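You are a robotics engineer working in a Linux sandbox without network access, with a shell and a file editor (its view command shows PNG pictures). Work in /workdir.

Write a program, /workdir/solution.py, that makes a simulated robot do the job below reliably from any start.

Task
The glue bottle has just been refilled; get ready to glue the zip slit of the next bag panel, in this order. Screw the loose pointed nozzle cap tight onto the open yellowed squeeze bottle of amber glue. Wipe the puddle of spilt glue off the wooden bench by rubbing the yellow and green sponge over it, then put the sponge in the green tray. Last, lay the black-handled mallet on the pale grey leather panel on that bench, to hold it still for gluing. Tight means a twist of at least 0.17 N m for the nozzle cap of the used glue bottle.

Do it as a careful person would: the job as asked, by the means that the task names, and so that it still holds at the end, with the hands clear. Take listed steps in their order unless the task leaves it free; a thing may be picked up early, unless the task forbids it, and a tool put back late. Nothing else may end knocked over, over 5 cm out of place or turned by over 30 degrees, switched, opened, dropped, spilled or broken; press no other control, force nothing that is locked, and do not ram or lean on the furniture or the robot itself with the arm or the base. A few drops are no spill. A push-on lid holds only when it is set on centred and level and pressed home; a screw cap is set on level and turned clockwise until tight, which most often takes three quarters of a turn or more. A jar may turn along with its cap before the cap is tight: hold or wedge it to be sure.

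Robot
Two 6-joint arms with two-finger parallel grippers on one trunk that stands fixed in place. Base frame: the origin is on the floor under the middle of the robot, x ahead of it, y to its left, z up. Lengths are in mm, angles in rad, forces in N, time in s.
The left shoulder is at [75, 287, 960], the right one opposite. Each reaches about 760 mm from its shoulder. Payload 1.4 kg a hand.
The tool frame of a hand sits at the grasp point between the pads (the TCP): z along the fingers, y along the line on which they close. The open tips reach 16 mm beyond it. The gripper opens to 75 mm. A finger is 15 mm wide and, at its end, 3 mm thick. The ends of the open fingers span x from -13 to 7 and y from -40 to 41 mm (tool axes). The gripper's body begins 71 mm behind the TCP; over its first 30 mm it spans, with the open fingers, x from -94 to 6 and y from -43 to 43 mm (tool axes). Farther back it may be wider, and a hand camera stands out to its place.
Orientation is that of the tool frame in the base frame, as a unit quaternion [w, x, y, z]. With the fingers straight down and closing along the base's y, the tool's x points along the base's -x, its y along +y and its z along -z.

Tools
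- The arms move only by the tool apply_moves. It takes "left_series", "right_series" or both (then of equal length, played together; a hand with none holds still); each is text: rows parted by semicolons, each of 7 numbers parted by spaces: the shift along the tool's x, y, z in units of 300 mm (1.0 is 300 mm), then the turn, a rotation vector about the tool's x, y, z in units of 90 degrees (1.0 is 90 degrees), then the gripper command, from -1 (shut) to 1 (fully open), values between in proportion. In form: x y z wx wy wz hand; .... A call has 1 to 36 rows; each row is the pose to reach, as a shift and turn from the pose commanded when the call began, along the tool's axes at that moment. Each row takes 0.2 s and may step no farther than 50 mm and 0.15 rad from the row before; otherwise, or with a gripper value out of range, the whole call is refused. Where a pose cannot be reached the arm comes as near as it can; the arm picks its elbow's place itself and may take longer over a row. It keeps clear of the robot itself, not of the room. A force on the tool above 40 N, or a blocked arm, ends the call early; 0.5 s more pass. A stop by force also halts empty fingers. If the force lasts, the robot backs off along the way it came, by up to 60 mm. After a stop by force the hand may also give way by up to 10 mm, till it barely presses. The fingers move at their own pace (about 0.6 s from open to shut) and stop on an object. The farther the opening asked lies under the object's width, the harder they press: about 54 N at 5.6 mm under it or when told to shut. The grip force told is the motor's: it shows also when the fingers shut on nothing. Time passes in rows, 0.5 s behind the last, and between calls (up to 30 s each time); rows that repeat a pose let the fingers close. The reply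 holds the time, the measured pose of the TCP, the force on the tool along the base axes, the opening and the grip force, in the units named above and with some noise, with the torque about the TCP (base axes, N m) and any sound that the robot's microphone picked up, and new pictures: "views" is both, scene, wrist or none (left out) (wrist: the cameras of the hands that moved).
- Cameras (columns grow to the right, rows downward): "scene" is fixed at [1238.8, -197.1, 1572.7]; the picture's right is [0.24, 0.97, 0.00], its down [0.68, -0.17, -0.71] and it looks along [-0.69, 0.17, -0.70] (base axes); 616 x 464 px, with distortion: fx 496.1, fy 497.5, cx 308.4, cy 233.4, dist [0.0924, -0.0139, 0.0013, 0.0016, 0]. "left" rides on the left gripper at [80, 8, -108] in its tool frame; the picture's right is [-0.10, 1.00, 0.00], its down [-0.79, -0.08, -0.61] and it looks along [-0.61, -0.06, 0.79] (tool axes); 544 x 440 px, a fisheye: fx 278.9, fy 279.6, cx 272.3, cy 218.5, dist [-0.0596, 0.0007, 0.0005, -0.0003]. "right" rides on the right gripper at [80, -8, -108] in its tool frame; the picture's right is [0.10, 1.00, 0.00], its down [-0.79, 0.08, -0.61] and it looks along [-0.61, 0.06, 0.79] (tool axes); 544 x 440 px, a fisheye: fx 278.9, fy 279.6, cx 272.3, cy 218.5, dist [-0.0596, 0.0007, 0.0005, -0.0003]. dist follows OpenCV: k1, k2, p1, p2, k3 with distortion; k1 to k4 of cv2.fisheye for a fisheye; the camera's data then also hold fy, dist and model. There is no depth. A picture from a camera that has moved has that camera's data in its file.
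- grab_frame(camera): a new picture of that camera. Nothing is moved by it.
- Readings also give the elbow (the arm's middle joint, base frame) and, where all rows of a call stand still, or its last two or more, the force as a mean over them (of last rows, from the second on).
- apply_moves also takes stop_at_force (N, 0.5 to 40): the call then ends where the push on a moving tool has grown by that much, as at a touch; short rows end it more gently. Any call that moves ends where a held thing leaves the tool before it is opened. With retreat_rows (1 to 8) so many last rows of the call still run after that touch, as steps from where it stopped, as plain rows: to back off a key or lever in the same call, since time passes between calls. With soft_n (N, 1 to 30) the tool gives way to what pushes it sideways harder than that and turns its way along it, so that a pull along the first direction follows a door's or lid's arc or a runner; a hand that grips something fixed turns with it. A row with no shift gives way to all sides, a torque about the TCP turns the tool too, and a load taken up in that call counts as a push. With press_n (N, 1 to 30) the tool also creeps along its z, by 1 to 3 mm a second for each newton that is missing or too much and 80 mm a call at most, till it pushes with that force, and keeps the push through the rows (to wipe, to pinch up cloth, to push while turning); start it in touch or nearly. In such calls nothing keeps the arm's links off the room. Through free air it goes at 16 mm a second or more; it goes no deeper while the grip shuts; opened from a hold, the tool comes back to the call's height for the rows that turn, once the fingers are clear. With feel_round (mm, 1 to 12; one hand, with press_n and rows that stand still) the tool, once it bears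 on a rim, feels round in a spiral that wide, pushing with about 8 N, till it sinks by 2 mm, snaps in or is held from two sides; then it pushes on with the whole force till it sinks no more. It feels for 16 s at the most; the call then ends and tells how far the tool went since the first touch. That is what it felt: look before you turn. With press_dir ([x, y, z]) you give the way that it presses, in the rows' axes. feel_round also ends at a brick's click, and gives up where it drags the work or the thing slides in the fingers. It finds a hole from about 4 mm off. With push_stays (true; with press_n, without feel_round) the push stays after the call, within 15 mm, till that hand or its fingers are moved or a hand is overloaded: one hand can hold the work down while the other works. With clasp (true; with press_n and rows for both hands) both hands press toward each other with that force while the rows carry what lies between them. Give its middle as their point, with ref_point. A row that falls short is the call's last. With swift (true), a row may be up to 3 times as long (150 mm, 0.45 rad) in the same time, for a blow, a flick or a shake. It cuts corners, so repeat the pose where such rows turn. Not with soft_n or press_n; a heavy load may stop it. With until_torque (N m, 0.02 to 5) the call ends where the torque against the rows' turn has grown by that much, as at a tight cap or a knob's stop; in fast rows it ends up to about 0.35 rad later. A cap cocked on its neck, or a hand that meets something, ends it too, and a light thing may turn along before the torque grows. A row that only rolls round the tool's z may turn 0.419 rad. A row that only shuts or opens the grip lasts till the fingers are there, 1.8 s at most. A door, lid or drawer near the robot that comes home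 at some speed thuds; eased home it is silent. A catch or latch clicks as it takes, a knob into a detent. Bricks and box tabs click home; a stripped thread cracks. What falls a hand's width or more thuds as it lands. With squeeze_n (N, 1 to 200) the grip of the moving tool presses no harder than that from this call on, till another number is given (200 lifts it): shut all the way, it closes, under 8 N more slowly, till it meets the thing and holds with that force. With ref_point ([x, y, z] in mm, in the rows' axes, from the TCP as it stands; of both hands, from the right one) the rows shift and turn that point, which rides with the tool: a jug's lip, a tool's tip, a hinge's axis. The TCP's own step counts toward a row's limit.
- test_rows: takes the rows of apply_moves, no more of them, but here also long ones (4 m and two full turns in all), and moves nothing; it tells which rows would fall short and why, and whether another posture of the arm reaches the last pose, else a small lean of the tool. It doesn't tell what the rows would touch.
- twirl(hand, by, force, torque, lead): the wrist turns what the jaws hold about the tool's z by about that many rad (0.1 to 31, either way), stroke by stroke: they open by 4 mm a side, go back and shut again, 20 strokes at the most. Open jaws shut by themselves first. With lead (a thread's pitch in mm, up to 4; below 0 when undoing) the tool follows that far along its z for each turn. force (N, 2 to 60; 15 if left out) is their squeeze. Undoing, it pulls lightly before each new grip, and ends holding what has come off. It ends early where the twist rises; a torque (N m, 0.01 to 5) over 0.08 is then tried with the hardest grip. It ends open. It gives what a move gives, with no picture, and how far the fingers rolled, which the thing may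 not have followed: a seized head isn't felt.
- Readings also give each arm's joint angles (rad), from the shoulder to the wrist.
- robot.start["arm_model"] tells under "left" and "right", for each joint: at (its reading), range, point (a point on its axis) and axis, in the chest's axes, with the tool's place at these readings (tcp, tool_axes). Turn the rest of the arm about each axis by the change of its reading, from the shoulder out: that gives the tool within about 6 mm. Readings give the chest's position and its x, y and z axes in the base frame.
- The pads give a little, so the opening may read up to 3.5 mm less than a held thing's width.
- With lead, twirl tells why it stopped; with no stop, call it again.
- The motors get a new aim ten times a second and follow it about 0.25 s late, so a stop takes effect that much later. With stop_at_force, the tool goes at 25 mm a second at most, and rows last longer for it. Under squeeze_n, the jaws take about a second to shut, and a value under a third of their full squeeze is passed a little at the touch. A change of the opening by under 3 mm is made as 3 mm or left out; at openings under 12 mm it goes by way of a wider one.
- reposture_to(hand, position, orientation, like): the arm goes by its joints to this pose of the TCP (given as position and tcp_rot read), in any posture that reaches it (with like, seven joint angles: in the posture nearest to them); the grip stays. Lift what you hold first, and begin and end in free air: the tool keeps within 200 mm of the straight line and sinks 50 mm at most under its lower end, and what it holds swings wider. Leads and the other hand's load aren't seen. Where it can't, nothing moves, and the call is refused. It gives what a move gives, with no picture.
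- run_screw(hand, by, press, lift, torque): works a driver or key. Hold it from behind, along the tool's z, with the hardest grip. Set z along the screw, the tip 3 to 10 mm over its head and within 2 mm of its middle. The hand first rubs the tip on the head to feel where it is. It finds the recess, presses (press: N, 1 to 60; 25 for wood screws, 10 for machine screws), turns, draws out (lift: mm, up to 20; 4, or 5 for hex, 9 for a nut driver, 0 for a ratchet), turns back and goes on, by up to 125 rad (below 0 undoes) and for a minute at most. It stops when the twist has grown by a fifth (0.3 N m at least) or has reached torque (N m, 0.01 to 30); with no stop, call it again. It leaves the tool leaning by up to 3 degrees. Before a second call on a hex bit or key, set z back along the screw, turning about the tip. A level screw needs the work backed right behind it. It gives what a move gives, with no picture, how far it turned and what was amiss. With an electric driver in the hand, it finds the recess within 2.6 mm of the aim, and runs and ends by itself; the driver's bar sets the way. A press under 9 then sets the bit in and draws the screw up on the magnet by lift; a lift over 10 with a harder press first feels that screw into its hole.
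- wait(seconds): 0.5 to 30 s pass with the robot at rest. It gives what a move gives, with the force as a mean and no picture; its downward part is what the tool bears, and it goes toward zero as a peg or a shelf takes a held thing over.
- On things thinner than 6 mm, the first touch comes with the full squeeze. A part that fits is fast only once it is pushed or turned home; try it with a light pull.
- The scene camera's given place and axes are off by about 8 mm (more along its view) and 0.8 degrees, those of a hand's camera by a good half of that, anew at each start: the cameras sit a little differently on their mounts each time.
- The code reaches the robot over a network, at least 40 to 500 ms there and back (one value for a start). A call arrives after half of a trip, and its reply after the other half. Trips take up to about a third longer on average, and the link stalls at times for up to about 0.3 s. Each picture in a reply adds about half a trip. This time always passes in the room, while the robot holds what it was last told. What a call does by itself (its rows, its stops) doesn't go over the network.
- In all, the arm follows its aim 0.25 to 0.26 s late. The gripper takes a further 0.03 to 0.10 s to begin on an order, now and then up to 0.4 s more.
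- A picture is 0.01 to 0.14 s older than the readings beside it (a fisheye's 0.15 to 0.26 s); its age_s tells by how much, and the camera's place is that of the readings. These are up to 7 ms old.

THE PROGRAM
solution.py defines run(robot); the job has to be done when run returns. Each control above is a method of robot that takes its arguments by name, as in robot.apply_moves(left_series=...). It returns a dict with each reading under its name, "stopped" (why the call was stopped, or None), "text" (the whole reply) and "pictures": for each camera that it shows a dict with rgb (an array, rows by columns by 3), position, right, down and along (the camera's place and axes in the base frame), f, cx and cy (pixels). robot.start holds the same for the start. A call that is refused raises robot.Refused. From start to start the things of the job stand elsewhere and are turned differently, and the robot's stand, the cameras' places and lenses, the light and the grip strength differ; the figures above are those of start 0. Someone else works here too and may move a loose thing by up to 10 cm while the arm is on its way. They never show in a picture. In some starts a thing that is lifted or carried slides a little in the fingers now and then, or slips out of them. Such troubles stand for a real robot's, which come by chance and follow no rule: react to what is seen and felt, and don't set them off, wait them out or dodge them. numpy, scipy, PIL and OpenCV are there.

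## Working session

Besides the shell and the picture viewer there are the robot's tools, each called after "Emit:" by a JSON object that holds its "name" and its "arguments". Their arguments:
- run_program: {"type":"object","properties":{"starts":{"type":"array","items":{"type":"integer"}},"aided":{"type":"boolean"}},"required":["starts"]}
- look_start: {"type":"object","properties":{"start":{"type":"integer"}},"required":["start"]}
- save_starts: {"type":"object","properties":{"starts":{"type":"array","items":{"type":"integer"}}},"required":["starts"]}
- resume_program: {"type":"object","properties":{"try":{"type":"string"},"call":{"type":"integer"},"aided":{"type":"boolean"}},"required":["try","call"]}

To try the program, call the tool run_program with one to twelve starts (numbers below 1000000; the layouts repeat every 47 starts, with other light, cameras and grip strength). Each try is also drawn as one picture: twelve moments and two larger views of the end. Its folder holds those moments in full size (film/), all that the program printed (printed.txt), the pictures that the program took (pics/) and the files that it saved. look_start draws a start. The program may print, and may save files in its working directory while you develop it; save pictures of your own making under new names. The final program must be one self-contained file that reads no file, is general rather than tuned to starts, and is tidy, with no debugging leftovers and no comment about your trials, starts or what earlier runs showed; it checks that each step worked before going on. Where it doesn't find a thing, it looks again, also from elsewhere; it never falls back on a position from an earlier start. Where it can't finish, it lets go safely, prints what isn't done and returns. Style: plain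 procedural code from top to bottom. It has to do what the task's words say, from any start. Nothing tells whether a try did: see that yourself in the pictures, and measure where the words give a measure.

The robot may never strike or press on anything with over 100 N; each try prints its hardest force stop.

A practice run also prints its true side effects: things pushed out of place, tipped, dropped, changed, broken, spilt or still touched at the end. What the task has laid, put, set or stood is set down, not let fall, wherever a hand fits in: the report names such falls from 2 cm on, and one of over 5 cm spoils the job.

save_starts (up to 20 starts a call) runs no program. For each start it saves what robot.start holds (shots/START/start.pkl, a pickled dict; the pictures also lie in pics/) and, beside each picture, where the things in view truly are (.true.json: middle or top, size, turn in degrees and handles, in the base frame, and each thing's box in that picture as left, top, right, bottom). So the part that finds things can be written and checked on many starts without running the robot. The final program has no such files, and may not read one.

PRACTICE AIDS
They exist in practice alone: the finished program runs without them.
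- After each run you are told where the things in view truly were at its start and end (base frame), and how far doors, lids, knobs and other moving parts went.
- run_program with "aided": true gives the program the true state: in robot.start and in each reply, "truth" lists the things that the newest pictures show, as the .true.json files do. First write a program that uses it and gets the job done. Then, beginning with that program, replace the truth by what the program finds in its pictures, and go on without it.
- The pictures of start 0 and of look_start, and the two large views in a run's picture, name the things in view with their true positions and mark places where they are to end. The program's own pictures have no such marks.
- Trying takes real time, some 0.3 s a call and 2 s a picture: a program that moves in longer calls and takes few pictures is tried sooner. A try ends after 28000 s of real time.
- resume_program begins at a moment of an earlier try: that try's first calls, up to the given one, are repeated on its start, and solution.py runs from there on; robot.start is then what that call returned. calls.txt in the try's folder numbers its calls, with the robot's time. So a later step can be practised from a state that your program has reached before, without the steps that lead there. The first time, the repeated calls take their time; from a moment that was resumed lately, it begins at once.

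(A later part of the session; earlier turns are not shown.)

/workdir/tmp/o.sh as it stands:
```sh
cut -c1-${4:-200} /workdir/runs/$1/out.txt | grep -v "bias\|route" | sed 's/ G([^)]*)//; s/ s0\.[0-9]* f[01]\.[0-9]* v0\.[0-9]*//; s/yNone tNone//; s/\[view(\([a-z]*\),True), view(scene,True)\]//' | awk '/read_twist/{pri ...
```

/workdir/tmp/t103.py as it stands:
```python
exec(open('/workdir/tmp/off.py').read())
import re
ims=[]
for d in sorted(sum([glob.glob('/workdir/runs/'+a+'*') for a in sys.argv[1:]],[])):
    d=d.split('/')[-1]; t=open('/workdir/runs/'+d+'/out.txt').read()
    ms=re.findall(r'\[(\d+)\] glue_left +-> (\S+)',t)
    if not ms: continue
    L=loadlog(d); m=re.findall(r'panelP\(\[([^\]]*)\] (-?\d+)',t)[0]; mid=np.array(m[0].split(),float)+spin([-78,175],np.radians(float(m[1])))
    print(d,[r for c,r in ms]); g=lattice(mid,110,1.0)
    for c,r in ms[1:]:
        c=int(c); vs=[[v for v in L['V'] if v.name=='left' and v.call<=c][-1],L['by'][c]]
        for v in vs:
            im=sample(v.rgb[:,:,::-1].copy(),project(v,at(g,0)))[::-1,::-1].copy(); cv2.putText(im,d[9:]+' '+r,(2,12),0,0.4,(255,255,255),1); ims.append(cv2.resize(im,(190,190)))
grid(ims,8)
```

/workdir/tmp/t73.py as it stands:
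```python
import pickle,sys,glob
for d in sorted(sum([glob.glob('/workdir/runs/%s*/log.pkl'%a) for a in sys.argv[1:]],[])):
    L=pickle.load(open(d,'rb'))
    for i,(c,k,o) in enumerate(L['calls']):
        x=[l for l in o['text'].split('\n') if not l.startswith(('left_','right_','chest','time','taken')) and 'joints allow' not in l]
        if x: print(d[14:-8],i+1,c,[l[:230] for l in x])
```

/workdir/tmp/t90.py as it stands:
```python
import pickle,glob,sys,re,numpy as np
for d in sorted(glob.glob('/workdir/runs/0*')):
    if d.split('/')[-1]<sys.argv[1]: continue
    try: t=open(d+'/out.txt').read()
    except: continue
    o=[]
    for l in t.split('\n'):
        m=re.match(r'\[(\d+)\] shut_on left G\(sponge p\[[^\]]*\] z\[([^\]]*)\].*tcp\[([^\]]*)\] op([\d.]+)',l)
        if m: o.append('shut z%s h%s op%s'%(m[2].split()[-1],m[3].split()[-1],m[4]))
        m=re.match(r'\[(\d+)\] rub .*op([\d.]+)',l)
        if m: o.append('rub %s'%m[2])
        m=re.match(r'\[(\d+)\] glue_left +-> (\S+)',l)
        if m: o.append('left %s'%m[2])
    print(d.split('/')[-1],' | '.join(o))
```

Emit:
{"name": "run_program", "arguments": {"starts": [390,323,324,325,326,327]}}

```text
start 390: the program ran to its end; ended at 670 s after 340 calls; force stops 0; side effects: none; picture: runs/045_start390/film.png
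truly, at the start (base frame, mm): used glue bottle middle [456.0, -46.0, 819.0], turned 175.0 degrees; sponge middle [418.0, 196.0, 776.0]; tray for finished tags top [575.0, 428.0, 763.0], turned 49.0 degrees; two-faced mallet middle [618.0, -212.0, 772.0], turned -129.0 degrees; top panel of the left pile middle [650.0, 64.0, 763.0], its own corners [[611.0, 178.0, 764.0], [549.0, -3.0, 762.0], [674.0, -46.0, 763.0], [736.0, 136.0, 762.0]], 100% lying open; nozzle cap of the used glue bottle middle [440.0, -260.0, 793.0], turned -90.0 degrees
truly, at the end (base frame, mm): used glue bottle middle [443.0, -70.0, 819.0], turned 167.0 degrees; sponge middle [574.0, 426.0, 780.0]; tray for finished tags top [575.0, 428.0, 763.0], turned 49.0 degrees; two-faced mallet middle [642.0, 100.0, 773.0], turned 161.0 degrees; top panel of the left pile middle [652.0, 64.0, 761.0], its own corners [[612.0, 179.0, 761.0], [550.0, -3.0, 761.0], [676.0, -45.0, 761.0], [737.0, 136.0, 761.0]], 100% lying open; tray for finished tags middle [575.0, 428.0, 772.0], turned 49.0 degrees; glue brush middle [485.0, -676.0, 765.0], turned -87.0 degrees; nozzle cap of the used glue bottle middle [443.0, -70.0, 898.0], turned -147.0 degrees; lid of the glue pot middle [510.0, -750.0, 818.0], turned -90.0 degrees; glue pot middle [510.0, -750.0, 791.0], turned -90.0 degrees; nozzle cap of the new glue bottle middle [650.0, -750.0, 898.0], turned -70.0 degrees; crepe rubber block middle [690.0, -670.0, 769.0], turned -70.0 degrees; blunt bone folder middle [770.0, -529.0, 763.0], turned -78.0 degrees; pencil middle [730.0, 460.0, 764.0], turned -80.0 degrees; new glue bottle middle [650.0, -750.0, 819.0], turned -70.0 degrees
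Done: cap tight, spill wiped, sponge in the tray, mallet on the panel.

start 323: the program ran to its end; ended at 502 s after 274 calls; force stops 0; side effects: none; picture: runs/045_start323/film.png
truly, at the start (base frame, mm): used glue bottle middle [428.0, -223.0, 819.0], turned -77.0 degrees; sponge middle [372.0, 160.0, 776.0]; tray for finished tags top [447.0, 396.0, 763.0], turned 148.0 degrees; two-faced mallet middle [558.0, -410.0, 772.0], turned -30.0 degrees; top panel of the left pile middle [600.0, 14.0, 763.0], its own corners [[561.0, 129.0, 764.0], [499.0, -53.0, 762.0], [624.0, -96.0, 763.0], [686.0, 86.0, 762.0]], 100% lying open; nozzle cap of the used glue bottle middle [390.0, -310.0, 793.0], turned -90.0 degrees; glue brush middle [435.0, -726.0, 765.0], turned -87.0 degrees; tray for finished tags middle [447.0, 396.0, 772.0], turned 148.0 degrees; lid of the glue pot middle [460.0, -800.0, 818.0], turned -90.0 degrees; glue pot middle [460.0, -800.0, 791.0], turned -90.0 degrees
truly, at the end (base frame, mm): used glue bottle middle [426.0, -226.0, 819.0], turned -79.0 degrees; sponge middle [445.0, 396.0, 780.0]; tray for finished tags top [447.0, 396.0, 763.0], turned 148.0 degrees; two-faced mallet middle [553.0, -15.0, 773.0], turned -27.0 degrees; top panel of the left pile middle [600.0, 14.0, 761.0], its own corners [[561.0, 129.0, 762.0], [498.0, -52.0, 761.0], [623.0, -95.0, 761.0], [686.0, 86.0, 761.0]], 100% lying open; tray for finished tags middle [447.0, 396.0, 772.0], turned 148.0 degrees; nozzle cap of the used glue bottle middle [426.0, -226.0, 898.0], turned -155.0 degrees; glue brush middle [435.0, -726.0, 765.0], turned -87.0 degrees; pencil middle [680.0, 410.0, 764.0], turned -80.0 degrees; lid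 of the glue pot middle [460.0, -800.0, 818.0], turned -90.0 degrees; blunt bone folder middle [720.0, -579.0, 763.0], turned -78.0 degrees; glue pot middle [460.0, -800.0, 791.0], turned -90.0 degrees; nozzle cap of the new glue bottle middle [600.0, -800.0, 898.0], turned -70.0 degrees; crepe rubber block middle [640.0, -720.0, 769.0], turned -70.0 degrees; pad of work tickets middle [730.0, 235.0, 763.0], turned -84.0 degrees; rubber stamp middle [770.0, 410.0, 799.0], turned -85.0 degrees
Done: cap tight, spill wiped, sponge in the tray, mallet on the panel.

start 324: the program ran to its end; ended at 542 s after 294 calls; force stops 0; side effects: none; picture: runs/045_start324/film.png
truly, at the start (base frame, mm): used glue bottle middle [385.0, -204.0, 819.0], turned -103.0 degrees; sponge middle [344.0, 133.0, 776.0]; tray for finished tags top [522.0, 397.0, 763.0], turned 119.0 degrees; two-faced mallet middle [678.0, -235.0, 772.0], turned 116.0 degrees; top panel of the left pile middle [600.0, 14.0, 763.0], its own corners [[561.0, 129.0, 764.0], [499.0, -53.0, 762.0], [624.0, -96.0, 763.0], [686.0, 86.0, 762.0]], 100% lying open; nozzle cap of the used glue bottle middle [390.0, -310.0, 793.0], turned -90.0 degrees; tray for finished tags middle [522.0, 397.0, 772.0], turned 119.0 degrees
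truly, at the end (base frame, mm): used glue bottle middle [385.0, -203.0, 819.0], turned -105.0 degrees; sponge middle [524.0, 394.0, 780.0]; tray for finished tags top [522.0, 397.0, 763.0], turned 119.0 degrees; two-faced mallet middle [593.0, 47.0, 773.0], turned 161.0 degrees; top panel of the left pile middle [602.0, 14.0, 761.0], its own corners [[563.0, 129.0, 761.0], [501.0, -53.0, 761.0], [626.0, -95.0, 761.0], [688.0, 86.0, 761.0]], 100% lying open; nozzle cap of the used glue bottle middle [385.0, -203.0, 898.0], turned -151.0 degrees; tray for finished tags middle [522.0, 397.0, 772.0], turned 119.0 degrees; glue brush middle [435.0, -726.0, 765.0], turned -87.0 degrees; pencil middle [680.0, 410.0, 764.0], turned -80.0 degrees; lid of the glue pot middle [460.0, -800.0, 818.0], turned -90.0 degrees; blunt bone folder middle [720.0, -579.0, 763.0], turned -78.0 degrees; glue pot middle [460.0, -800.0, 791.0], turned -90.0 degrees; nozzle cap of the new glue bottle middle [600.0, -800.0, 898.0], turned -70.0 degrees; crepe rubber block middle [640.0, -720.0, 769.0], turned -70.0 degrees
truly, parts that move: drying fan vanes turns from 0 (shut) to 180 (open) degrees: 0 at the start, 0 to 0 on the way, 0 at the end
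Done: cap tight, spill wiped, sponge in the tray, mallet on the panel.

start 325: the program ran to its end; ended at 549 s after 295 calls; force stops 0; side effects: none; picture: runs/045_start325/film.png
truly, at the start (base frame, mm): used glue bottle middle [437.0, -136.0, 819.0], turned -141.0 degrees; sponge middle [460.0, 174.0, 776.0]; tray for finished tags top [444.0, 449.0, 763.0], turned 156.0 degrees; two-faced mallet middle [633.0, -181.0, 772.0], turned 152.0 degrees; top panel of the left pile middle [650.0, 64.0, 763.0], its own corners [[611.0, 178.0, 764.0], [549.0, -3.0, 762.0], [674.0, -46.0, 763.0], [736.0, 136.0, 762.0]], 100% lying open; nozzle cap of the used glue bottle middle [440.0, -260.0, 793.0], turned -90.0 degrees; glue brush middle [485.0, -676.0, 765.0], turned -87.0 degrees; lid of the glue pot middle [510.0, -750.0, 818.0], turned -90.0 degrees; glue pot middle [510.0, -750.0, 791.0], turned -90.0 degrees
truly, at the end (base frame, mm): used glue bottle middle [435.0, -136.0, 819.0], turned -143.0 degrees; sponge middle [445.0, 450.0, 780.0]; tray for finished tags top [444.0, 449.0, 763.0], turned 156.0 degrees; two-faced mallet middle [640.0, 96.0, 773.0], turned 161.0 degrees; top panel of the left pile middle [652.0, 64.0, 761.0], its own corners [[612.0, 179.0, 761.0], [550.0, -3.0, 761.0], [675.0, -46.0, 761.0], [738.0, 136.0, 761.0]], 100% lying open; tray for finished tags middle [444.0, 449.0, 772.0], turned 156.0 degrees; glue brush middle [485.0, -676.0, 765.0], turned -87.0 degrees; nozzle cap of the used glue bottle middle [435.0, -136.0, 898.0], turned -152.0 degrees; lid of the glue pot middle [510.0, -750.0, 818.0], turned -90.0 degrees; glue pot middle [510.0, -750.0, 791.0], turned -90.0 degrees; nozzle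 cap of the new glue bottle middle [650.0, -750.0, 898.0], turned -70.0 degrees; pencil middle [730.0, 460.0, 764.0], turned -80.0 degrees; crepe rubber block middle [690.0, -670.0, 769.0], turned -70.0 degrees; new glue bottle middle [650.0, -750.0, 819.0], turned -70.0 degrees; steel star stamp middle [480.0, -819.0, 767.0], turned -90.0 degrees
Done: cap tight, spill wiped, sponge in the tray, mallet on the panel.

start 326: the program ran to its end; ended at 514 s after 276 calls; force stops 0; side effects: none; picture: runs/045_start326/film.png
truly, at the start (base frame, mm): used glue bottle middle [327.0, -112.0, 819.0], turned -10.0 degrees; sponge middle [361.0, 219.0, 776.0]; tray for finished tags top [442.0, 390.0, 763.0], turned 0.0 degrees; two-faced mallet middle [527.0, -466.0, 772.0], turned 24.0 degrees; top panel of the left pile middle [600.0, 14.0, 763.0], its own corners [[561.0, 129.0, 764.0], [499.0, -53.0, 762.0], [624.0, -96.0, 763.0], [686.0, 86.0, 762.0]], 100% lying open; nozzle cap of the used glue bottle middle [390.0, -310.0, 793.0], turned -90.0 degrees; tray for finished tags middle [442.0, 390.0, 772.0], turned 0.0 degrees
truly, at the end (base frame, mm): used glue bottle middle [323.0, -115.0, 819.0], turned -12.0 degrees; sponge middle [442.0, 390.0, 780.0]; tray for finished tags top [442.0, 390.0, 763.0], turned 0.0 degrees; two-faced mallet middle [591.0, 37.0, 773.0], turned 161.0 degrees; top panel of the left pile middle [604.0, 14.0, 761.0], its own corners [[564.0, 128.0, 761.0], [502.0, -53.0, 761.0], [627.0, -96.0, 761.0], [690.0, 86.0, 761.0]], 100% lying open; tray for finished tags middle [442.0, 390.0, 772.0], turned 0.0 degrees; nozzle cap of the used glue bottle middle [323.0, -115.0, 898.0], turned -130.0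 degrees; glue brush middle [435.0, -726.0, 765.0], turned -87.0 degrees; pencil middle [680.0, 410.0, 764.0], turned -80.0 degrees; lid of the glue pot middle [460.0, -800.0, 818.0], turned -90.0 degrees; glue pot middle [460.0, -800.0, 791.0], turned -90.0 degrees; blunt bone folder middle [720.0, -579.0, 763.0], turned -78.0 degrees; nozzle cap of the new glue bottle middle [600.0, -800.0, 898.0], turned -70.0 degrees; crepe rubber block middle [640.0, -720.0, 769.0], turned -70.0 degrees; rubber stamp middle [770.0, 410.0, 799.0], turned -85.0 degrees; pad of work tickets middle [730.0, 235.0, 763.0], turned -84.0 degrees
Done: cap tight, spill wiped, sponge in the tray, mallet on the panel.

start 327: the program ran to its end; ended at 601 s after 323 calls; force stops 0; side effects: none; picture: runs/045_start327/film.png
truly, at the start (base frame, mm): used glue bottle middle [398.0, -135.0, 819.0], turned -99.0 degrees; sponge middle [342.0, 127.0, 776.0]; tray for finished tags top [504.0, 314.0, 763.0], turned 122.0 degrees; two-faced mallet middle [565.0, -239.0, 772.0], turned 162.0 degrees; top panel of the left pile middle [600.0, 14.0, 763.0], its own corners [[561.0, 129.0, 764.0], [499.0, -53.0, 762.0], [624.0, -96.0, 763.0], [686.0, 86.0, 762.0]], 100% lying open; nozzle cap of the used glue bottle middle [390.0, -310.0, 793.0], turned -90.0 degrees; tray for finished tags middle [504.0, 314.0, 772.0], turned 122.0 degrees
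truly, at the end (base frame, mm): used glue bottle middle [396.0, -139.0, 819.0], turned -96.0 degrees; sponge middle [504.0, 313.0, 780.0]; tray for finished tags top [504.0, 314.0, 763.0], turned 122.0 degrees; two-faced mallet middle [593.0, 46.0, 773.0], turned 161.0 degrees; top panel of the left pile middle [600.0, 14.0, 761.0], its own corners [[560.0, 129.0, 761.0], [499.0, -53.0, 761.0], [624.0, -95.0, 761.0], [686.0, 86.0, 761.0]], 100% lying open; tray for finished tags middle [504.0, 314.0, 772.0], turned 122.0 degrees; nozzle cap of the used glue bottle middle [396.0, -139.0, 898.0], turned -136.0 degrees; glue brush middle [435.0, -726.0, 765.0], turned -87.0 degrees; pencil middle [680.0, 410.0, 764.0], turned -80.0 degrees; lid of the glue pot middle [460.0, -800.0, 818.0], turned -90.0 degrees; blunt bone folder middle [720.0, -579.0, 763.0], turned -78.0 degrees; glue pot middle [460.0, -800.0, 791.0], turned -90.0 degrees; nozzle cap of the new glue bottle middle [600.0, -800.0, 898.0], turned -70.0 degrees; crepe rubber block middle [640.0, -720.0, 769.0], turned -70.0 degrees
Done: cap tight, spill wiped, sponge in the tray, mallet on the panel.
```

```bash
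cd /workdir; python tmp/t85.py 045; python tmp/t90.py 045; python tmp/t73.py 045; python tmp/t103.py 045; grep -h shift_off runs/045_*/out.txt; sh tmp/o.sh 045_start390 | sed -n '/shift_off/,/sponge_in_tray/p' | cut -c1-200
```

```text
045_start323 turns 0.50 lean ['-11'] tips 109 111 110 110 110 111
045_start324 turns 0.50 lean ['-11'] tips 111 112 112 110 111 111 112
045_start325 turns 0.50 lean ['-11'] tips 110 109 109 109 108 110 109 109 109
045_start326 turns 0.50 lean ['-11'] tips 111 110 110 110 109 109
045_start327 turns 0.50 lean ['-11'] tips 111 111 110 111 110 112 110
045_start390 turns 0.52 lean ['-11'] tips 110 111 111 108 110 110 110 110 112 111 109
045_start323 left arr2039 | shut z-0.94 h27.7 op35.0 | rub 33.8 | left arr77 | rub 33.8 | left []
045_start324 left arr2077 | shut z-0.94 h28.5 op35.2 | rub 32.2 | left arr33 | rub 32.2 | left []
045_start325 left arr2042 | shut z-0.94 h28.5 op33.4 | rub 31.9 | left arr194 | rub 31.9 | left []
045_start326 left arr1920 | shut z-0.94 h30.6 op33.0 | rub 30.2 | left []
045_start327 left arr1985 | shut z-0.94 h30.1 op33.5 | rub 32.0 | left arr100 | rub 32.0 | left []
045_start390 left arr2158 | shut z-0.94 h31.3 op33.4 | rub 32.1 | left arr253 | rub 32.1 | left arr98 | rub 32.1 | left []
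045_start323 ['arr2039', 'arr77', '[]']
045_start324 ['arr2077', 'arr33', '[]']
045_start325 ['arr2042', 'arr194', '[]']
045_start326 ['arr1920', '[]']
045_start327 ['arr1985', 'arr100', '[]']
045_start390 ['arr2158', 'arr253', 'arr98', '[]']
[139] shift_off_puddle left -> None tcp[ 411.  -211.    84.4] op56.3 F[-1.2, 0.2, 0.3]P([ 418.9 -220.2] 0 b0 s0.45 f0.74 v0.95) gap 134 
[149] shift_off_puddle left -> None tcp[ 383.1 -203.4   85.4] op59.5 F[-0.3, 0.1, 0.5]P([ 389.8 -215.6] 0 b0 s0.42 f0.73 v0.95) gap 116 
[159] shift_off_puddle left -> None tcp[ 438.9 -108.7   81.5] op63.8 F[0.5, 0.0, -0.1]P([ 447.5 -120.9] 0 b0 s0.40 f0.78 v0.95) gap 93 
[155] shift_off_puddle left -> None tcp[320.4 -97.4  82.4] op59.6 F[1.0, 0.5, 2.8]P([ 330.7 -109. ] 0 b0 s0.32 f0.72 v0.94) gap 56 
[185] shift_off_puddle left -> None tcp[ 397.6 -127.4   83.1] op58.0 F[-0.6, 0.5, 1.3]P([ 405.7 -139.8] 0 b0 s0.39 f0.75 v0.95) gap 42 
[186] shift_off_puddle left -> None tcp[429.  -72.8  85.9] op59.5 F[-2.2, 0.0, 2.4]P([435.1 -85.8] 0 b0 s0.43 f0.71 v0.95) gap 26 
0.05 0.01 0.04 0.00 0.06 0.10 0.09 0.09 0.06 0.06 0.08 0.05 0.09 0.07 0.06 0.08 0.06 0.06 0.11 0.08 0.06 0.08 0.05 0.05 0.08 0.07 0.05 0.09 0.09 0.06 0.05 0.07 0.21 0.25 0.32 0.35 0.31 0.37 [186] shif
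[191] cap_on_bottle  -> True P([432.2 -85.8] 0 b108) 
[195] glue_left  -> arr2158  
[195] best_wipe  -> [[P([444.6  -5.6] -15 b0), P([418.6  32.4] -15 b0), P([474.3  27.8] -15 b0), P([443.4  67.2] -15 b0)], 0.97]  
[195] best_wipe  -> [[P([442.    1.7] -35 b0), P([473.1  28.7] -35 b0), P([410.8  35.7] -35 b0), P([453.   61.1] -35 b0)], 0.96]  
[195] best_wipe  -> [[P([442.    1.7] -35 b0), P([473.1  28.7] -35 b0), P([410.8  35.7] -35 b0), P([453.   61.1] -35 b0)], 0.96]  
[195] best_wipe  -> [[P([442.    1.7] -35 b0), P([473.1  28.7] -35 b0), P([410.8  35.7] -35 b0), P([453.   61.1] -35 b0)], 0.96]  
[195] best_wipe  -> [[P([442.    1.7] -35 b0), P([473.1  28.7] -35 b0), P([410.8  35.7] -35 b0), P([453.   61.1] -35 b0)], 0.96]  
[195] usable  -> [G(sponge p[-6.  0. 27.] z[ 0.34  0.   -0.94] c1.8),, G(sponge p[ 6. -0. 27.] z[-0.34  0.   -0.94] c1.8), G(sponge p[10. -0. 26.] z[
[199] check_on [sponge]  -> 0.00 spo=0.94 bot=0.39/0.71 tra=0.79 pan=0.91 mal=0.54/0.76 | spo:0.87/1.00 now P([418.  181.3] 107 b0) true  
[201] lower left P([418.  181.3] 107 b0) [55, 42] -> 40.70 tcp[413.  195.4  68.1] op74.6 F[-0.4, 0.7, 1.4]  
[203] check_on [sponge]  -> 0.00 spo=0.91 bot=0.41/0.71 tra=0.79 pan=0.91 mal=0.54/0.75 | spo:0.85/1.00 now P([418.  181.3] 107 b0) true  
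[209] lower left P([418.  181.3] 107 b0) [30, 20, 10, 0] -> -0.13 tcp[415.7 187.7  27.3] op74.6 F[3.1, 0.4, -0.9]  
[210] shut_on left -> None tcp[417.6 187.3  31.3] op33.4 F[2.8, -0.4, 0.8]  
[211] check_hold left -> None tcp[411.5 203.7  99.4] op32.1 F[-0.8, -0.7, -2.0] 
[211] best_wipe  -> [[P([442.    1.7] -215 b0), P([473.1  28.7] -215 b0), P([410.8  35.7] -215 b0), P([453.   61.1] -215 b0)], 0.96]  
[212] check_hold left -> None tcp[422.   16.5 103.4] op32.1 F[-3.2, 3.8, 0.2] 
[214] check_on []  -> 0.00 bot=0.39/0.70 tra=0.80 pan=0.92 mal=0.56/0.77 |  
[219] lower left P([442.    1.7] -215 b0) [45, 30, 18, 8, 0] -> 1.62 tcp[438.1   3.7  32.9] op32.1 F[0.6, 0.6, 2.8]  
[224] check_hold left -> None tcp[453.6  43.1 104.5] op32.1 F[-4.6, 3.1, -0.9] 
[229] lower left P([473.1  28.7] -215 b0) [45, 30, 18, 8, 0] -> 1.16 tcp[467.5  32.2  32.4] op32.1 F[-3.7, 3.2, 1.5]  
[234] check_hold left -> None tcp[389.2  52.3  93. ] op32.1 F[0.6, 0.4, -2.4] 
[239] lower left P([410.8  35.7] -215 b0) [45, 30, 18, 8, 0] -> 1.03 tcp[407.   38.7  32.3] op32.1 F[2.3, -2.5, 2.3]  
[244] check_hold left -> None tcp[431.4  73.2  96.5] op32.1 F[2.9, -3.5, 0.1] 
[249] lower left P([453.   61.1] -215 b0) [45, 30, 18, 8, 0] -> 1.21 tcp[448.3  63.6  32.5] op32.1 F[0.8, -0.4, 3.1]  
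[253] rub  -> None tcp[381.2  49.4  71.5] op32.1 F[2.2, -1.2, -2.0] 
[258] glue_left  -> arr253  
[258] best_wipe  -> [[P([428.8  -3.6] -268 b0)], 0.98]  
[259] check_hold left -> None tcp[427.1  22.1 100.9] op32.1 F[-4.7, 3.2, -0.7] 
[261] check_on []  -> 0.00 bot=0.43/0.60 tra=0.80 pan=0.92 mal=0.55/0.77 |  
[266] lower left P([428.8  -3.6] -268 b0) [45, 30, 18, 8, 0] -> 2.79 tcp[429.2   1.4  34. ] op32.1 F[0.3, 1.4, 2.1]  
[270] rub  -> None tcp[456.8  64.6  67.6] op32.1 F[0.4, -1.1, -0.9] 
[274] glue_left  -> arr98  
[274] best_wipe  -> [[P([478.7  96.8] -206 b0)], 1.00]  
[275] check_hold left -> None tcp[458.1 109.9 105.1] op32.1 F[-2.1, 0.5, 0.3] 
[277] check_on []  -> 0.00 bot=0.40/0.67 tra=0.79 pan=0.90 mal=0.54/0.75 |  
[282] lower left P([478.7  96.8] -206 b0) [45, 30, 18, 8, 0] -> 0.91 tcp[475.2  98.5  32.2] op32.1 F[0.8, -0.7, 2.7]  
[286] rub  -> None tcp[431.5  47.5  70.8] op32.1 F[4.0, -1.0, -1.4] 
[291] glue_left  -> []  
[292] check_hold left -> None tcp[555.5 401.1 107.4] op32.1 F[-6.0, -0.7, -0.1] 
[294] check_on [tray]  -> 0.00 tra=0.81 bot=0.45/0.71 pan=0.92 mal=0.56/0.78 | tra:0.84/1.00 now P([582.2 405.3] 47 b0) true  
[300] lower left P([582.2 405.3] -169 b3) [50, 35, 20, 1] -> 1.02 tcp[576.7 405.5  35.3] op32.2 F[2.5, 0.6, 2.4]  
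[302] let_go left P([582.2 405.5] -169 b3) -> None tcp[574.6 404.3  29.8] op74.8 F[-4.8, -0.7, 0.3] 
[307] sponge_in_tray  -> True  
```

View /workdir/tmp/m.png

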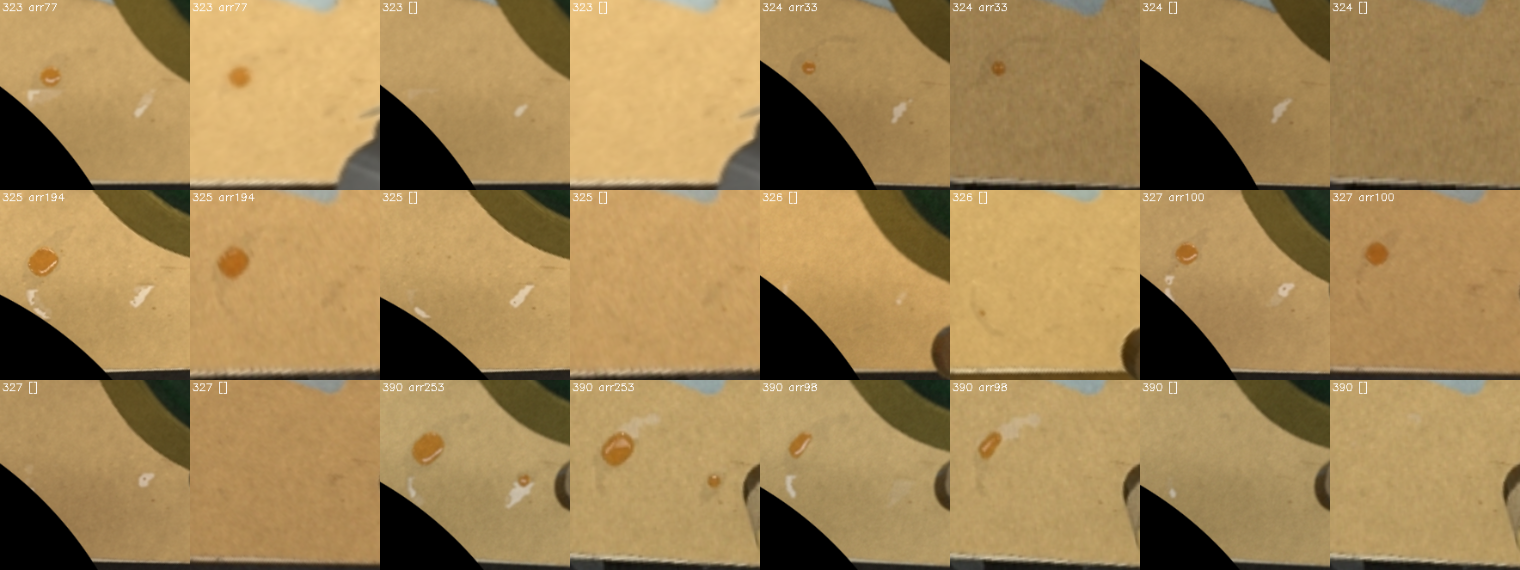

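```bash
cd /workdir; grep -H "trying again\|giving up" runs/0[2-4]*/printed.txt | cut -c1-220; cat src/hook1.py src/hook2.py
```

```text
runs/022_start3/printed.txt:the bottle is not where it was; trying again
runs/022_start3/printed.txt:the bottle is not where it was; trying again
runs/022_start3/printed.txt:the bottle is not where it was; trying again
runs/022_start3/printed.txt:the bottle is not where it was; trying again
runs/022_start3/printed.txt:the bottle is not where it was; giving up
runs/023_start3/printed.txt:the bottle is not where it was; trying again
runs/023_start3/printed.txt:the bottle is not where it was; trying again
runs/023_start3/printed.txt:the bottle is not where it was; trying again
runs/023_start3/printed.txt:the bottle is not where it was; trying again
runs/023_start3/printed.txt:the bottle is not where it was; giving up
runs/025_start0/printed.txt:the right hand cannot reach [ 556. -158.  929.]; trying again
runs/025_start0/printed.txt:the right hand cannot reach [ 556. -158.  929.]; trying again
runs/025_start0/printed.txt:the right hand cannot reach [ 556. -154.  929.]; trying again
runs/025_start10/printed.txt:the bottle is not where it was; trying again
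runs/025_start10/printed.txt:the left hand cannot reach [540. -75. 950.]; trying again
runs/025_start10/printed.txt:the left hand cannot reach [539. -75. 950.]; trying again
runs/025_start10/printed.txt:the left hand cannot reach [539. -75. 950.]; trying again
runs/025_start10/printed.txt:the left hand cannot reach [539. -75. 950.]; giving up
runs/025_start2/printed.txt:the right hand cannot reach [ 544. -230.  929.]; trying again
runs/025_start2/printed.txt:the right hand cannot reach [ 544. -235.  929.]; trying again
runs/025_start2/printed.txt:the right hand cannot reach [ 544. -234.  929.]; trying again
runs/025_start2/printed.txt:the right hand cannot reach [ 544. -233.  929.]; trying again
runs/025_start2/printed.txt:the right hand cannot reach [ 543. -236.  929.]; giving up
runs/025_start27/printed.txt:the fingers met something on the way down to the bottle; trying again
runs/025_start5/printed.txt:the cap has slid in the fingers, or the bottle has moved; trying again
runs/025_start5/printed.txt:there is no room to turn the cap; trying again
runs/026_start47/printed.txt:the bottle has moved; trying again
runs/026_start47/printed.txt:the bottle has moved; trying again
runs/026_start49/printed.txt:the right hand has no way to grasp the mallet; trying again
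runs/026_start49/printed.txt:the right hand has no way to grasp the mallet; trying again
runs/026_start49/printed.txt:the right hand has no way to grasp the mallet; trying again
runs/026_start49/printed.txt:the right hand has no way to grasp the mallet; trying again
runs/026_start49/printed.txt:the right hand has no way to grasp the mallet; giving up
runs/026_start52/printed.txt:the bottle has moved; trying again
runs/026_start52/printed.txt:the bottle has moved; trying again
runs/026_start52/printed.txt:the bottle has moved; trying again
runs/026_start52/printed.txt:the bottle has moved; trying again
runs/026_start52/printed.txt:the bottle has moved; giving up
runs/026_start53/printed.txt:the cap does not stay where it was seen; trying again
runs/026_start53/printed.txt:the bottle is not where it was; trying again
runs/026_start57/printed.txt:the cap did not go over the neck; trying again
runs/026_start57/printed.txt:the cap did not go over the neck; trying again
runs/026_start57/printed.txt:the fingers met something on the way down to the mallet; trying again
runs/026_start57/printed.txt:the fingers met something on the way down to the mallet; trying again
runs/026_start57/printed.txt:the fingers met something on the way down to the mallet; trying again
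runs/026_start57/printed.txt:the fingers met something on the way down to the mallet; trying again
runs/026_start57/printed.txt:the fingers met something on the way down to the mallet; giving up
runs/026_start58/printed.txt:the bottle has moved; trying again
runs/026_start58/printed.txt:the bottle has moved; trying again
runs/026_start58/printed.txt:the bottle has moved; trying again
runs/026_start58/printed.txt:the bottle has moved; trying again
runs/027_start141/printed.txt:the right hand has no way to grasp the mallet; trying again
runs/027_start141/printed.txt:the right hand has no way to grasp the mallet; trying again
runs/027_start141/printed.txt:the right hand has no way to grasp the mallet; trying again
runs/027_start141/printed.txt:the right hand has no way to grasp the mallet; trying again
runs/027_start141/printed.txt:the right hand has no way to grasp the mallet; giving up
runs/027_start163/printed.txt:the fingers met something on the way down to the mallet; trying again
runs/027_start163/printed.txt:the mallet could not be slid to where it can be lifted; trying again
runs/027_start163/printed.txt:the mallet could not be slid to where it can be lifted; trying again
runs/027_start163/printed.txt:the mallet could not be slid to where it can be lifted; trying again
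runs/027_start163/printed.txt:the mallet could not be slid to where it can be lifted; giving up
runs/028_start210/printed.txt:the cap does not sit fully down on the bottle; trying again
runs/028_start215/printed.txt:the cap is not on the bottle; trying again
runs/028_start215/printed.txt:the cap has not been found; trying again
runs/028_start215/printed.txt:the cap has not been found; trying again
runs/028_start215/printed.txt:the cap has not been found; trying again
runs/028_start215/printed.txt:the cap has not been found; giving up
runs/029_start263/printed.txt:the cap does not sit fully down on the bottle; trying again
runs/029_start263/printed.txt:the cap does not sit fully down on the bottle; trying again
runs/029_start263/printed.txt:the cap does not sit fully down on the bottle; trying again
runs/029_start263/printed.txt:the cap does not sit fully down on the bottle; trying again
runs/029_start263/printed.txt:the cap does not sit fully down on the bottle; giving up
runs/029_start273/printed.txt:the right hand has no way to grasp the cap; trying again
runs/029_start273/printed.txt:the right hand has no way to grasp the cap; trying again
runs/029_start273/printed.txt:the right hand has no way to grasp the cap; trying again
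runs/029_start273/printed.txt:the right hand has no way to grasp the cap; trying again
runs/029_start273/printed.txt:the right hand has no way to grasp the cap; giving up
runs/032_start296/printed.txt:the right arm stopped: it could get no farther; trying again
runs/032_start296/printed.txt:the right arm stopped: it could get no farther; trying again
runs/032_start296/printed.txt:the right arm stopped: it could get no farther; trying again
runs/032_start296/printed.txt:the fingers did not close properly on the cap; trying again
runs/032_start296/printed.txt:the right arm stopped: it could get no farther; giving up
runs/032_start320/printed.txt:the right arm stopped: it could get no farther; trying again
runs/032_start320/printed.txt:the right arm stopped: it could get no farther; trying again
runs/032_start320/printed.txt:the right arm stopped: it could get no farther; trying again
runs/032_start320/printed.txt:the right arm stopped: it could get no farther; trying again
runs/032_start320/printed.txt:the right arm stopped: it could get no farther; giving up
runs/033_start356/printed.txt:the right arm stopped: stopped in row 4 (right hand): the held thing left the tool; the commanded pose is now the measured one; trying again
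runs/034_start299/printed.txt:the cap is not seen on the bottle; trying again
runs/034_start306/printed.txt:the cap is not seen on the bottle; trying again
runs/034_start306/printed.txt:the cap is not seen on the bottle; trying again
runs/034_start306/printed.txt:the cap is not seen on the bottle; trying again
runs/035_start312/printed.txt:the cap jammed too early and has been undone; trying again
runs/035_start314/printed.txt:the right arm stopped: stopped in row 4 (right hand): the held thing left the tool; the commanded pose is now the measured one; trying again
runs/035_start315/printed.txt:the right arm stopped: stopped in row 8 (right hand): the held thing left the tool; the commanded pose is now the measured one; trying again
runs/038_start316/printed.txt:the right arm stopped: stopped in row 9 (right hand): the held thing left the tool; the commanded pose is now the measured one; trying again
runs/038_start318/printed.txt:the sponge has slipped in the fingers; trying again
runs/038_start318/printed.txt:the sponge is not where it was; trying again
runs/038_start318/printed.txt:the sponge is not where it was; trying again
runs/038_start318/printed.txt:the sponge is not where it was; trying again
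runs/038_start318/printed.txt:the sponge is not where it was; giving up
runs/038_start319/printed.txt:some glue is still on the bench; trying again
runs/038_start319/printed.txt:some glue is still on the bench; trying again
runs/038_start319/printed.txt:some glue is still on the bench; trying again
runs/038_start319/printed.txt:some glue is still on the bench; trying again
runs/038_start319/printed.txt:some glue is still on the bench; giving up
runs/044_start343/printed.txt:the fingers met something on the way down to the mallet; trying again
def mode():
    b=np.array([t for t in world.robot.start['truth'] if t['name'].startswith('used') and 'centre' in t][0]['centre'][:2])
    M={(508,-322):('cock',7),(447,-188):('cock',13),(434,-238):('cock',20),(454,-116):('drop',0),(482,-109):('drop',1),(378,-188):('drop',2)}
    return M[min(M,key=lambda k:np.linalg.norm(b-k))]
_fn=find_neck
def find_neck(arm,place):
    m,v=mode()
    T=turn([0,np.radians(-v),0]); arm.load.R=T@arm.load.R; arm.load.p=T@arm.load.p
    return _fn(arm,place)
def drop(arm):
    n=arm.load.name; w=arm.load.width
    say('DROP',n,armstate(arm),tru(n)); arm.load=None; arm.burden=0; set_grip(arm,w); note(world.robot.wait(seconds=2)); say(world.read['text'][-200:]); note(world.robot.grab_frame(camera='scene')); say('  ->',tru(n))
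    note(world.robot.wait(seconds=5)); note(world.robot.grab_frame(camera='scene')); say('  ->',tru(n)); go_to_lookout(arm)
def _run(robot):
    world.robot=robot; take_stock(survey()); m,v=mode(); say('MODE',m,v); L,R=world.arms['left'],world.arms['right']
    try:
        if m=='cock': tighten_cap()
        else:
            pick_up(R,cap_grasps(R,[14]),[]); rise(R,(32,70,70)[v])
            if v==2:
                p,Q=tool_pose(R); travel(R,p+[0,-20,70],Q)
            drop(R)
    except Trouble as t:
        print(t); free_hands()
    hold_sponge(L,lambda g:0)
    if v in (1,13): travel(L,*pose_for(L.load,facing(L.load,world.glue.mean(0),0),110))
    drop(L)
    pick_up(R,mallet_lifts(),mallet_slides()); R.burden=4; rise(R)
    if v in (1,13,2): 
        pl=best_rest(R,R.load,rests_on_panel())[0]
        if pl: travel(R,*pose_for(R.load,pl,70))
    drop(R)
    look_round()
def brief(o): return {k:v for k,v in o.items() if k not in('pictures','truth') and not k.startswith(('left_','right_','chest')) and k!='text'},[l for l in o['text'].split('\n') if not l.startswith(('left_','right_','chest','time','taken'))]
def _run(robot):
    world.robot=robot; start=robot.start; note(start)
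    world.arms = {name: make_arm(name, start) for name in ("left", "right")}
    R=world.arms['right']; go_to_lookout(R,0)
    rows='; '.join('0 %.3f 0 0 0 0 1'%(k*0.1) for k in range(1,10))
    print('T1',brief(robot.test_rows(right_series=rows)))
    print('T2',brief(robot.test_rows(right_series='0 0.01 0 0 0 0 1')))
    print('T3',brief(robot.test_rows(right_series='0 0 0 0 0 2 1; 0 0 0 0 0 0 1;0 0 0 0 0 -2 1')))
    def rp(p,Q):
        x,y,z,w=Rotation.from_matrix(Q).as_quat()
        o=note(robot.reposture_to(hand='right',position=[float(c) for c in p],orientation=[w,x,y,z],like=world.read['right_joint angles'])); print('RP',brief(o)); print('  gap',pose_gap(*read_pose(R),p,Q))
    print('before',pose_gap(*read_pose(R),*R.aim),world.read['time_s'])
    rp(*R.aim); rp(*read_pose(R)); R.aim=read_pose(R)
    for d in ([30,0,0],[-30,0,0],[0,0,0]):
        play(R,[(R.aim[0]+d,R.aim[1])]*3); print('play',pose_gap(*read_pose(R),*R.aim))
    p,Q=R.aim
    o=note(robot.apply_moves(right_series=rows)); print('A',brief(o),read_pose(R)[0]-p)
    try: rp(*read_pose(R))
    except robot.Refused as e: print('refused',e)
    try: rp(p,Q)
    except robot.Refused as e: print('refused',e)
    R.aim=(p,Q)
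    for d in ([30,0,0],[-30,0,0]):
        play(R,[(R.aim[0]+d,R.aim[1])]*3); print('play',pose_gap(*read_pose(R),*R.aim))
```

```bash
cd /workdir; grep -l DROP runs/*/out.txt; grep -h -A4 "DROP" runs/*/out.txt | grep -v "bias\|route\|^--" | grep "DROP\|  ->" | cut -c1-170
```

```text
runs/030_start20/out.txt
runs/030_start21/out.txt
runs/030_start38/out.txt
runs/030_start52/out.txt
runs/030_start6/out.txt
runs/030_start7/out.txt
[195] DROP sponge tcp[407.2  69.1  93.3] op33.5 F[-0.8, -0.6, -1.1] [411, 72, 839] yNone tNone
[217] DROP mallet tcp[ 643.6 -406.3   91.3] op13.5 F[6.8, -0.4, -3.5] [701, -403, 844] y95.0 t2
[101] DROP sponge tcp[414.1  47.6 143.3] op33.1 F[-3.6, 2.9, -0.9] [422, 49, 888] yNone tNone
[124] DROP mallet tcp[583.   -4.7  96.2] op13.6 F[-3.4, -2.1, -4.3] [620, 45, 846] y144.0 t3
[202] DROP sponge tcp[469.  100.7 100.5] op29.4 F[-0.3, 0.7, -2.2] [472, 120, 842] yNone tNone
[28] DROP cap tcp[ 443.1 -295.2   49.5] op30.4 F[0.6, 0.8, -2.2] [440, -310, 825] y-90.0 t0
[50] DROP sponge tcp[405.2 183.9  95.2] op32.4 F[-1.4, -0.2, -2.9] [413, 162, 839] yNone tNone
[72] DROP mallet tcp[ 614.8 -317.1   90.9] op30.4 F[5.2, -0.9, -3.6] [646, -235, 841] y173.0 t2
[28] DROP cap tcp[ 490.7 -316.1   86.7] op30.6 F[-2.5, 0.6, -1.7] [490, -310, 861] y-90.0 t0
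[51] DROP sponge tcp[477.2  -3.6 141.1] op33.0 F[-3.6, 3.5, -1.6] [477, -1, 885] yNone tNone
[73] DROP mallet tcp[ 628.7 -296.2   97.4] op13.3 F[8.1, -0.5, -3.2] [603, -326, 845] y-25.0 t1
[29] DROP cap tcp[ 434.  -331.3  149.8] op30.4 F[-0.4, 0.8, -1.5] [437, -327, 923] y-90.0 t1
[51] DROP sponge tcp[454.5 222.   95.9] op33.9 F[0.5, -0.5, -1.9] [455, 215, 842] yNone tNone
[73] DROP mallet tcp[ 594.4 -341.1   92.1] op13.6 F[7.1, 0.4, -3.6] [648, -328, 843] y99.0 t2
```

```bash
cd /workdir; for r in 033_start356 035_start314 035_start315 038_start316; do echo == $r; grep -B8 -A3 "held thing left" runs/$r/out.txt | grep -v bias | cut -c1-210; done; grep -A6 "shut_on right" runs/044_start315/out.txt | grep -v bias | tail -7 | cut -c1-200
```

```text
== 033_start356
[280] lower right G(mallet p[-111.   34.   25.] z[ 0.2  -0.54 -0.81] c5.8) P([ 620.4 -548.1] -28 b0) [55, 42] -> 44.08 tcp[ 540.3 -452.5   69.5] op46.7 F[-5.7, 0.4, 2.0]  
[282] check_on mallet [view(right,True), view(scene,True)] -> 1.06 mal=0.45/0.69 bot!0.38/0.48 tra!0.49 pan=0.70 | mal:0.45/0.67 bot:- tra:0.53/1.00 now P([ 620.3 -548.8] -28 b0) true  3.5s
[288] lower right G(mallet p[-111.   34.   25.] z[ 0.2  -0.54 -0.81] c5.8) P([ 620.3 -548.8] -28 b0) [30, 20, 10, 0] -> -0.25 tcp[ 538.2 -465.4   25.2] op46.7 F[-2.7, 0.4, 1.0]  
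[289] shut_on right G(mallet p[-111.   34.   25.] z[ 0.2  -0.54 -0.81] c5.8) -> None tcp[ 538.7 -465.6   25.2] op30.1 F[0.1, 1.1, 0.8]  
[290] check_hold right -> None tcp[ 539.3 -435.6   93. ] op30.1 F[1.5, -0.1, -6.0] 
[290] route right [596. -40.  98.] lift 0.22
[292] anchor right -> None adrift False 
the right arm stopped: stopped in row 4 (right hand): the held thing left the tool; the commanded pose is now the measured one; trying again
[294] route right [ 400. -440.  235.] lift 0.00
[297] route left [380. 380. 235.] lift 0.00
[298] route left [400.  80. 235.] lift 0.00
== 035_start314
[253] lower right G(mallet p[-66.   2.  23.] z[ 0.72 -0.17 -0.67] c3.9) P([ 750.1 -342.7] 350 b0 s0.57 f0.77 v0.93) [55, 42] -> 44.35 tcp[ 671.5 -323.5   67.5] op37.1 F[-5.2, 1.1, 0.9]  
[255] check_on mallet [view(right,True), view(scene,True)] -> 0.31 mal=0.59/0.77 bot=0.24/0.73 tra=0.72 pan=0.90 | mal:0.58/0.76 now P([ 749.9 -342.6] 350 b0 s0.57 f0.77 v0.93) true  2.1s
[261] lower right G(mallet p[-66.   2.  23.] z[ 0.72 -0.17 -0.67] c3.9) P([ 749.9 -342.6] 350 b0 s0.57 f0.77 v0.93) [30, 20, 10, 0] -> 0.45 tcp[ 686.  -329.5   23.6] op37.1 F[0.4, 0.3, 1.8]  
[262] shut_on right G(mallet p[-66.   2.  23.] z[ 0.72 -0.17 -0.67] c3.9) -> None tcp[ 685.4 -328.9   22.8] op13.3 F[-7.7, 0.1, 2.3]  
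[263] check_hold right -> None tcp[ 651.4 -312.9   95.5] op13.3 F[7.3, -0.8, -3.8] 
[263] route right [599.  23.  96.] lift 0.22
[265] anchor right -> None adrift False 
the right arm stopped: stopped in row 4 (right hand): the held thing left the tool; the commanded pose is now the measured one; trying again
[267] route right [ 400. -440.  235.] lift 0.00
[270] route left [380. 380. 235.] lift 0.00
[271] route left [400.  80. 235.] lift 0.00
== 035_start315
[218] lower right G(mallet p[-24.  -2.  24.] z[-0.57  0.2  -0.79] c6.2) P([ 611.5 -324.8] 265 b0 s0.50 f0.72 v0.94) [55, 42] -> 42.23 tcp[ 604.3 -312.8   66.3] op37.4 F[-2.4, -0.7, 1.3]  
[220] check_on mallet [view(right,True), view(scene,True)] -> 0.35 mal=0.60/0.72 bot=0.34/0.73 tra=0.54 pan=0.90 | mal:0.62/0.72 now P([ 611.4 -325. ] 265 b0 s0.50 f0.72 v0.94) true  2.1s
[226] lower right G(mallet p[-24.  -2.  24.] z[-0.57  0.2  -0.79] c6.2) P([ 611.4 -325. ] 265 b0 s0.50 f0.72 v0.94) [30, 20, 10, 0] -> -1.50 tcp[ 611.1 -300.2   22.6] op37.4 F[-4.9, 0.1, -0.1]  
[227] shut_on right G(mallet p[-24.  -2.  24.] z[-0.57  0.2  -0.79] c6.2) -> None tcp[ 612.9 -300.5   22.8] op13.3 F[6.6, -0.7, -0.1]  
[228] check_hold right -> None tcp[ 597.8 -330.1   91.1] op13.3 F[1.6, 0.5, -5.2] 
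[228] route right [593. -18.  95.] lift 0.00
[230] anchor right -> None adrift False 
the right arm stopped: stopped in row 8 (right hand): the held thing left the tool; the commanded pose is now the measured one; trying again
[232] route right [ 400. -440.  235.] lift 0.00
[235] route left [380. 380. 235.] lift 0.00
[236] route left [400.  80. 235.] lift 0.00
== 038_start316
[252] check_on mallet [view(right,True), view(scene,True)] -> 0.42 mal=0.54/0.77 bot=0.37/0.72 tra=0.85 pan=0.90 | mal:0.52/0.77 now P([ 761.5 -371.5] 7 b0 s0.51 f0.78 v0.93) true  2.5s
[254] lower right G(mallet p[-69.   0.  19.] z[ 0.72  0.   -0.69] c2.6) P([ 761.5 -371.5] 7 b0 s0.51 f0.78 v0.93) [55, 42] -> 39.86 tcp[ 675.2 -381.6   59. ] op43.4 F[-6.9, 0.9, 1.1]  
[256] check_on mallet [view(right,True), view(scene,True)] -> 0.19 mal=0.43/0.71 bot=0.37/0.72 tra=0.85 pan=0.89 | mal:0.43/0.70 now P([ 761.6 -371.6] 7 b0 s0.51 f0.78 v0.93) true  2.4s
[262] lower right G(mallet p[-69.   0.  19.] z[ 0.72  0.   -0.69] c2.6) P([ 761.6 -371.6] 7 b0 s0.51 f0.78 v0.93) [30, 20, 10, 0] -> 2.34 tcp[ 694.5 -381.2   21.5] op43.4 F[10.6, -0.7, -2.1]  
[263] shut_on right G(mallet p[-69.   0.  19.] z[ 0.72  0.   -0.69] c2.6) -> None tcp[ 694.4 -379.9   20.9] op13.3 F[6.4, -1.8, 0.5]  
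[265] anchor right -> None adrift False 
the right arm stopped: stopped in row 9 (right hand): the held thing left the tool; the commanded pose is now the measured one; trying again
[267] route right [ 400. -440.  235.] lift 0.00
[270] route left [380. 380. 235.] lift 0.00
[271] route left [400.  80. 235.] lift 0.00
--
[257] shut_on right G(mallet p[-24.  -2.  24.] z[-0.57  0.2  -0.79] c6.2) -> None tcp[ 614.2 -301.4   22.8] op13.3 F[3.0, -0.5, 1.3]  
[258] check_hold right -> None tcp[ 599.1 -332.7   91.4] op13.3 F[-0.1, -0.4, -5.7] 
[258] route right [594. -19.  95.] lift 0.00
[259] check_hold right -> None tcp[589.6 -20.5  95.1] op13.3 F[1.3, 0.5, -3.3] 
[261] check_on [panel] [view(right,True), view(scene,True)] -> 0.00 pan=0.89 bot=0.16/0.76 tra!0.45 | pan:0.89/1.00 tra:0.50/1.00 now P([644.4   8.7] 70 b0 s0.90 f1.00 v0.97) true  
[267] lower right G(mallet p[-24.  -2.  22.] z[-0.57  0.2  -0.79] c6.2) P([606.9 -19.9] 242 b3) [50, 35, 20, 1] -> 5.32 tcp[616.8   1.8  30.8] op13.3 F[-4.0, -1.3, -0.8]  
```

```bash
cd /workdir; for r in 030_start20 030_start21 030_start38 030_start52 030_start6 030_start7; do echo == $r; grep "DROP\|\]   ->" runs/$r/out.txt | cut -c1-170; done
```

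```text
== 030_start20
[195] DROP sponge tcp[407.2  69.1  93.3] op33.5 F[-0.8, -0.6, -1.1] [411, 72, 839] yNone tNone
[198]   -> [411, 67, 776] yNone tNone
[200]   -> [411, 67, 776] yNone tNone
[217] DROP mallet tcp[ 643.6 -406.3   91.3] op13.5 F[6.8, -0.4, -3.5] [701, -403, 844] y95.0 t2
[220]   -> [701, -403, 772] y95.0 t2
[222]   -> [701, -403, 772] y95.0 t2
== 030_start21
[101] DROP sponge tcp[414.1  47.6 143.3] op33.1 F[-3.6, 2.9, -0.9] [422, 49, 888] yNone tNone
[104]   -> [412, 47, 776] yNone tNone
[106]   -> [412, 47, 776] yNone tNone
[124] DROP mallet tcp[583.   -4.7  96.2] op13.6 F[-3.4, -2.1, -4.3] [620, 45, 846] y144.0 t3
[127]   -> [620, 45, 773] y144.0 t2
[129]   -> [620, 45, 773] y144.0 t2
== 030_start38
[202] DROP sponge tcp[469.  100.7 100.5] op29.4 F[-0.3, 0.7, -2.2] [472, 120, 842] yNone tNone
[205]   -> [468, 122, 776] yNone tNone
[207]   -> [468, 122, 776] yNone tNone
== 030_start52
[28] DROP cap tcp[ 443.1 -295.2   49.5] op30.4 F[0.6, 0.8, -2.2] [440, -310, 825] y-90.0 t0
[31]   -> [440, -310, 793] y-90.0 t0
[33]   -> [440, -310, 793] y-90.0 t0
[50] DROP sponge tcp[405.2 183.9  95.2] op32.4 F[-1.4, -0.2, -2.9] [413, 162, 839] yNone tNone
[53]   -> [412, 166, 776] yNone tNone
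[55]   -> [412, 166, 776] yNone tNone
[72] DROP mallet tcp[ 614.8 -317.1   90.9] op30.4 F[5.2, -0.9, -3.6] [646, -235, 841] y173.0 t2
[75]   -> [645, -236, 772] y173.0 t2
[77]   -> [645, -236, 772] y173.0 t2
== 030_start6
[28] DROP cap tcp[ 490.7 -316.1   86.7] op30.6 F[-2.5, 0.6, -1.7] [490, -310, 861] y-90.0 t0
[31]   -> [489, -310, 793] y-90.0 t0
[33]   -> [489, -310, 793] y-90.0 t0
[51] DROP sponge tcp[477.2  -3.6 141.1] op33.0 F[-3.6, 3.5, -1.6] [477, -1, 885] yNone tNone
[54]   -> [470, -7, 776] yNone tNone
[56]   -> [470, -7, 776] yNone tNone
[73] DROP mallet tcp[ 628.7 -296.2   97.4] op13.3 F[8.1, -0.5, -3.2] [603, -326, 845] y-25.0 t1
[76]   -> [601, -326, 772] y-25.0 t2
[78]   -> [601, -326, 772] y-25.0 t2
== 030_start7
[29] DROP cap tcp[ 434.  -331.3  149.8] op30.4 F[-0.4, 0.8, -1.5] [437, -327, 923] y-90.0 t1
[32]   -> [437, -327, 923] y-90.0 t1
[34]   -> [437, -327, 923] y-90.0 t1
[51] DROP sponge tcp[454.5 222.   95.9] op33.9 F[0.5, -0.5, -1.9] [455, 215, 842] yNone tNone
[54]   -> [452, 221, 776] yNone tNone
[56]   -> [452, 221, 776] yNone tNone
[73] DROP mallet tcp[ 594.4 -341.1   92.1] op13.6 F[7.1, 0.4, -3.6] [648, -328, 843] y99.0 t2
[76]   -> [648, -327, 772] y99.0 t2
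[78]   -> [648, -327, 772] y99.0 t2
```

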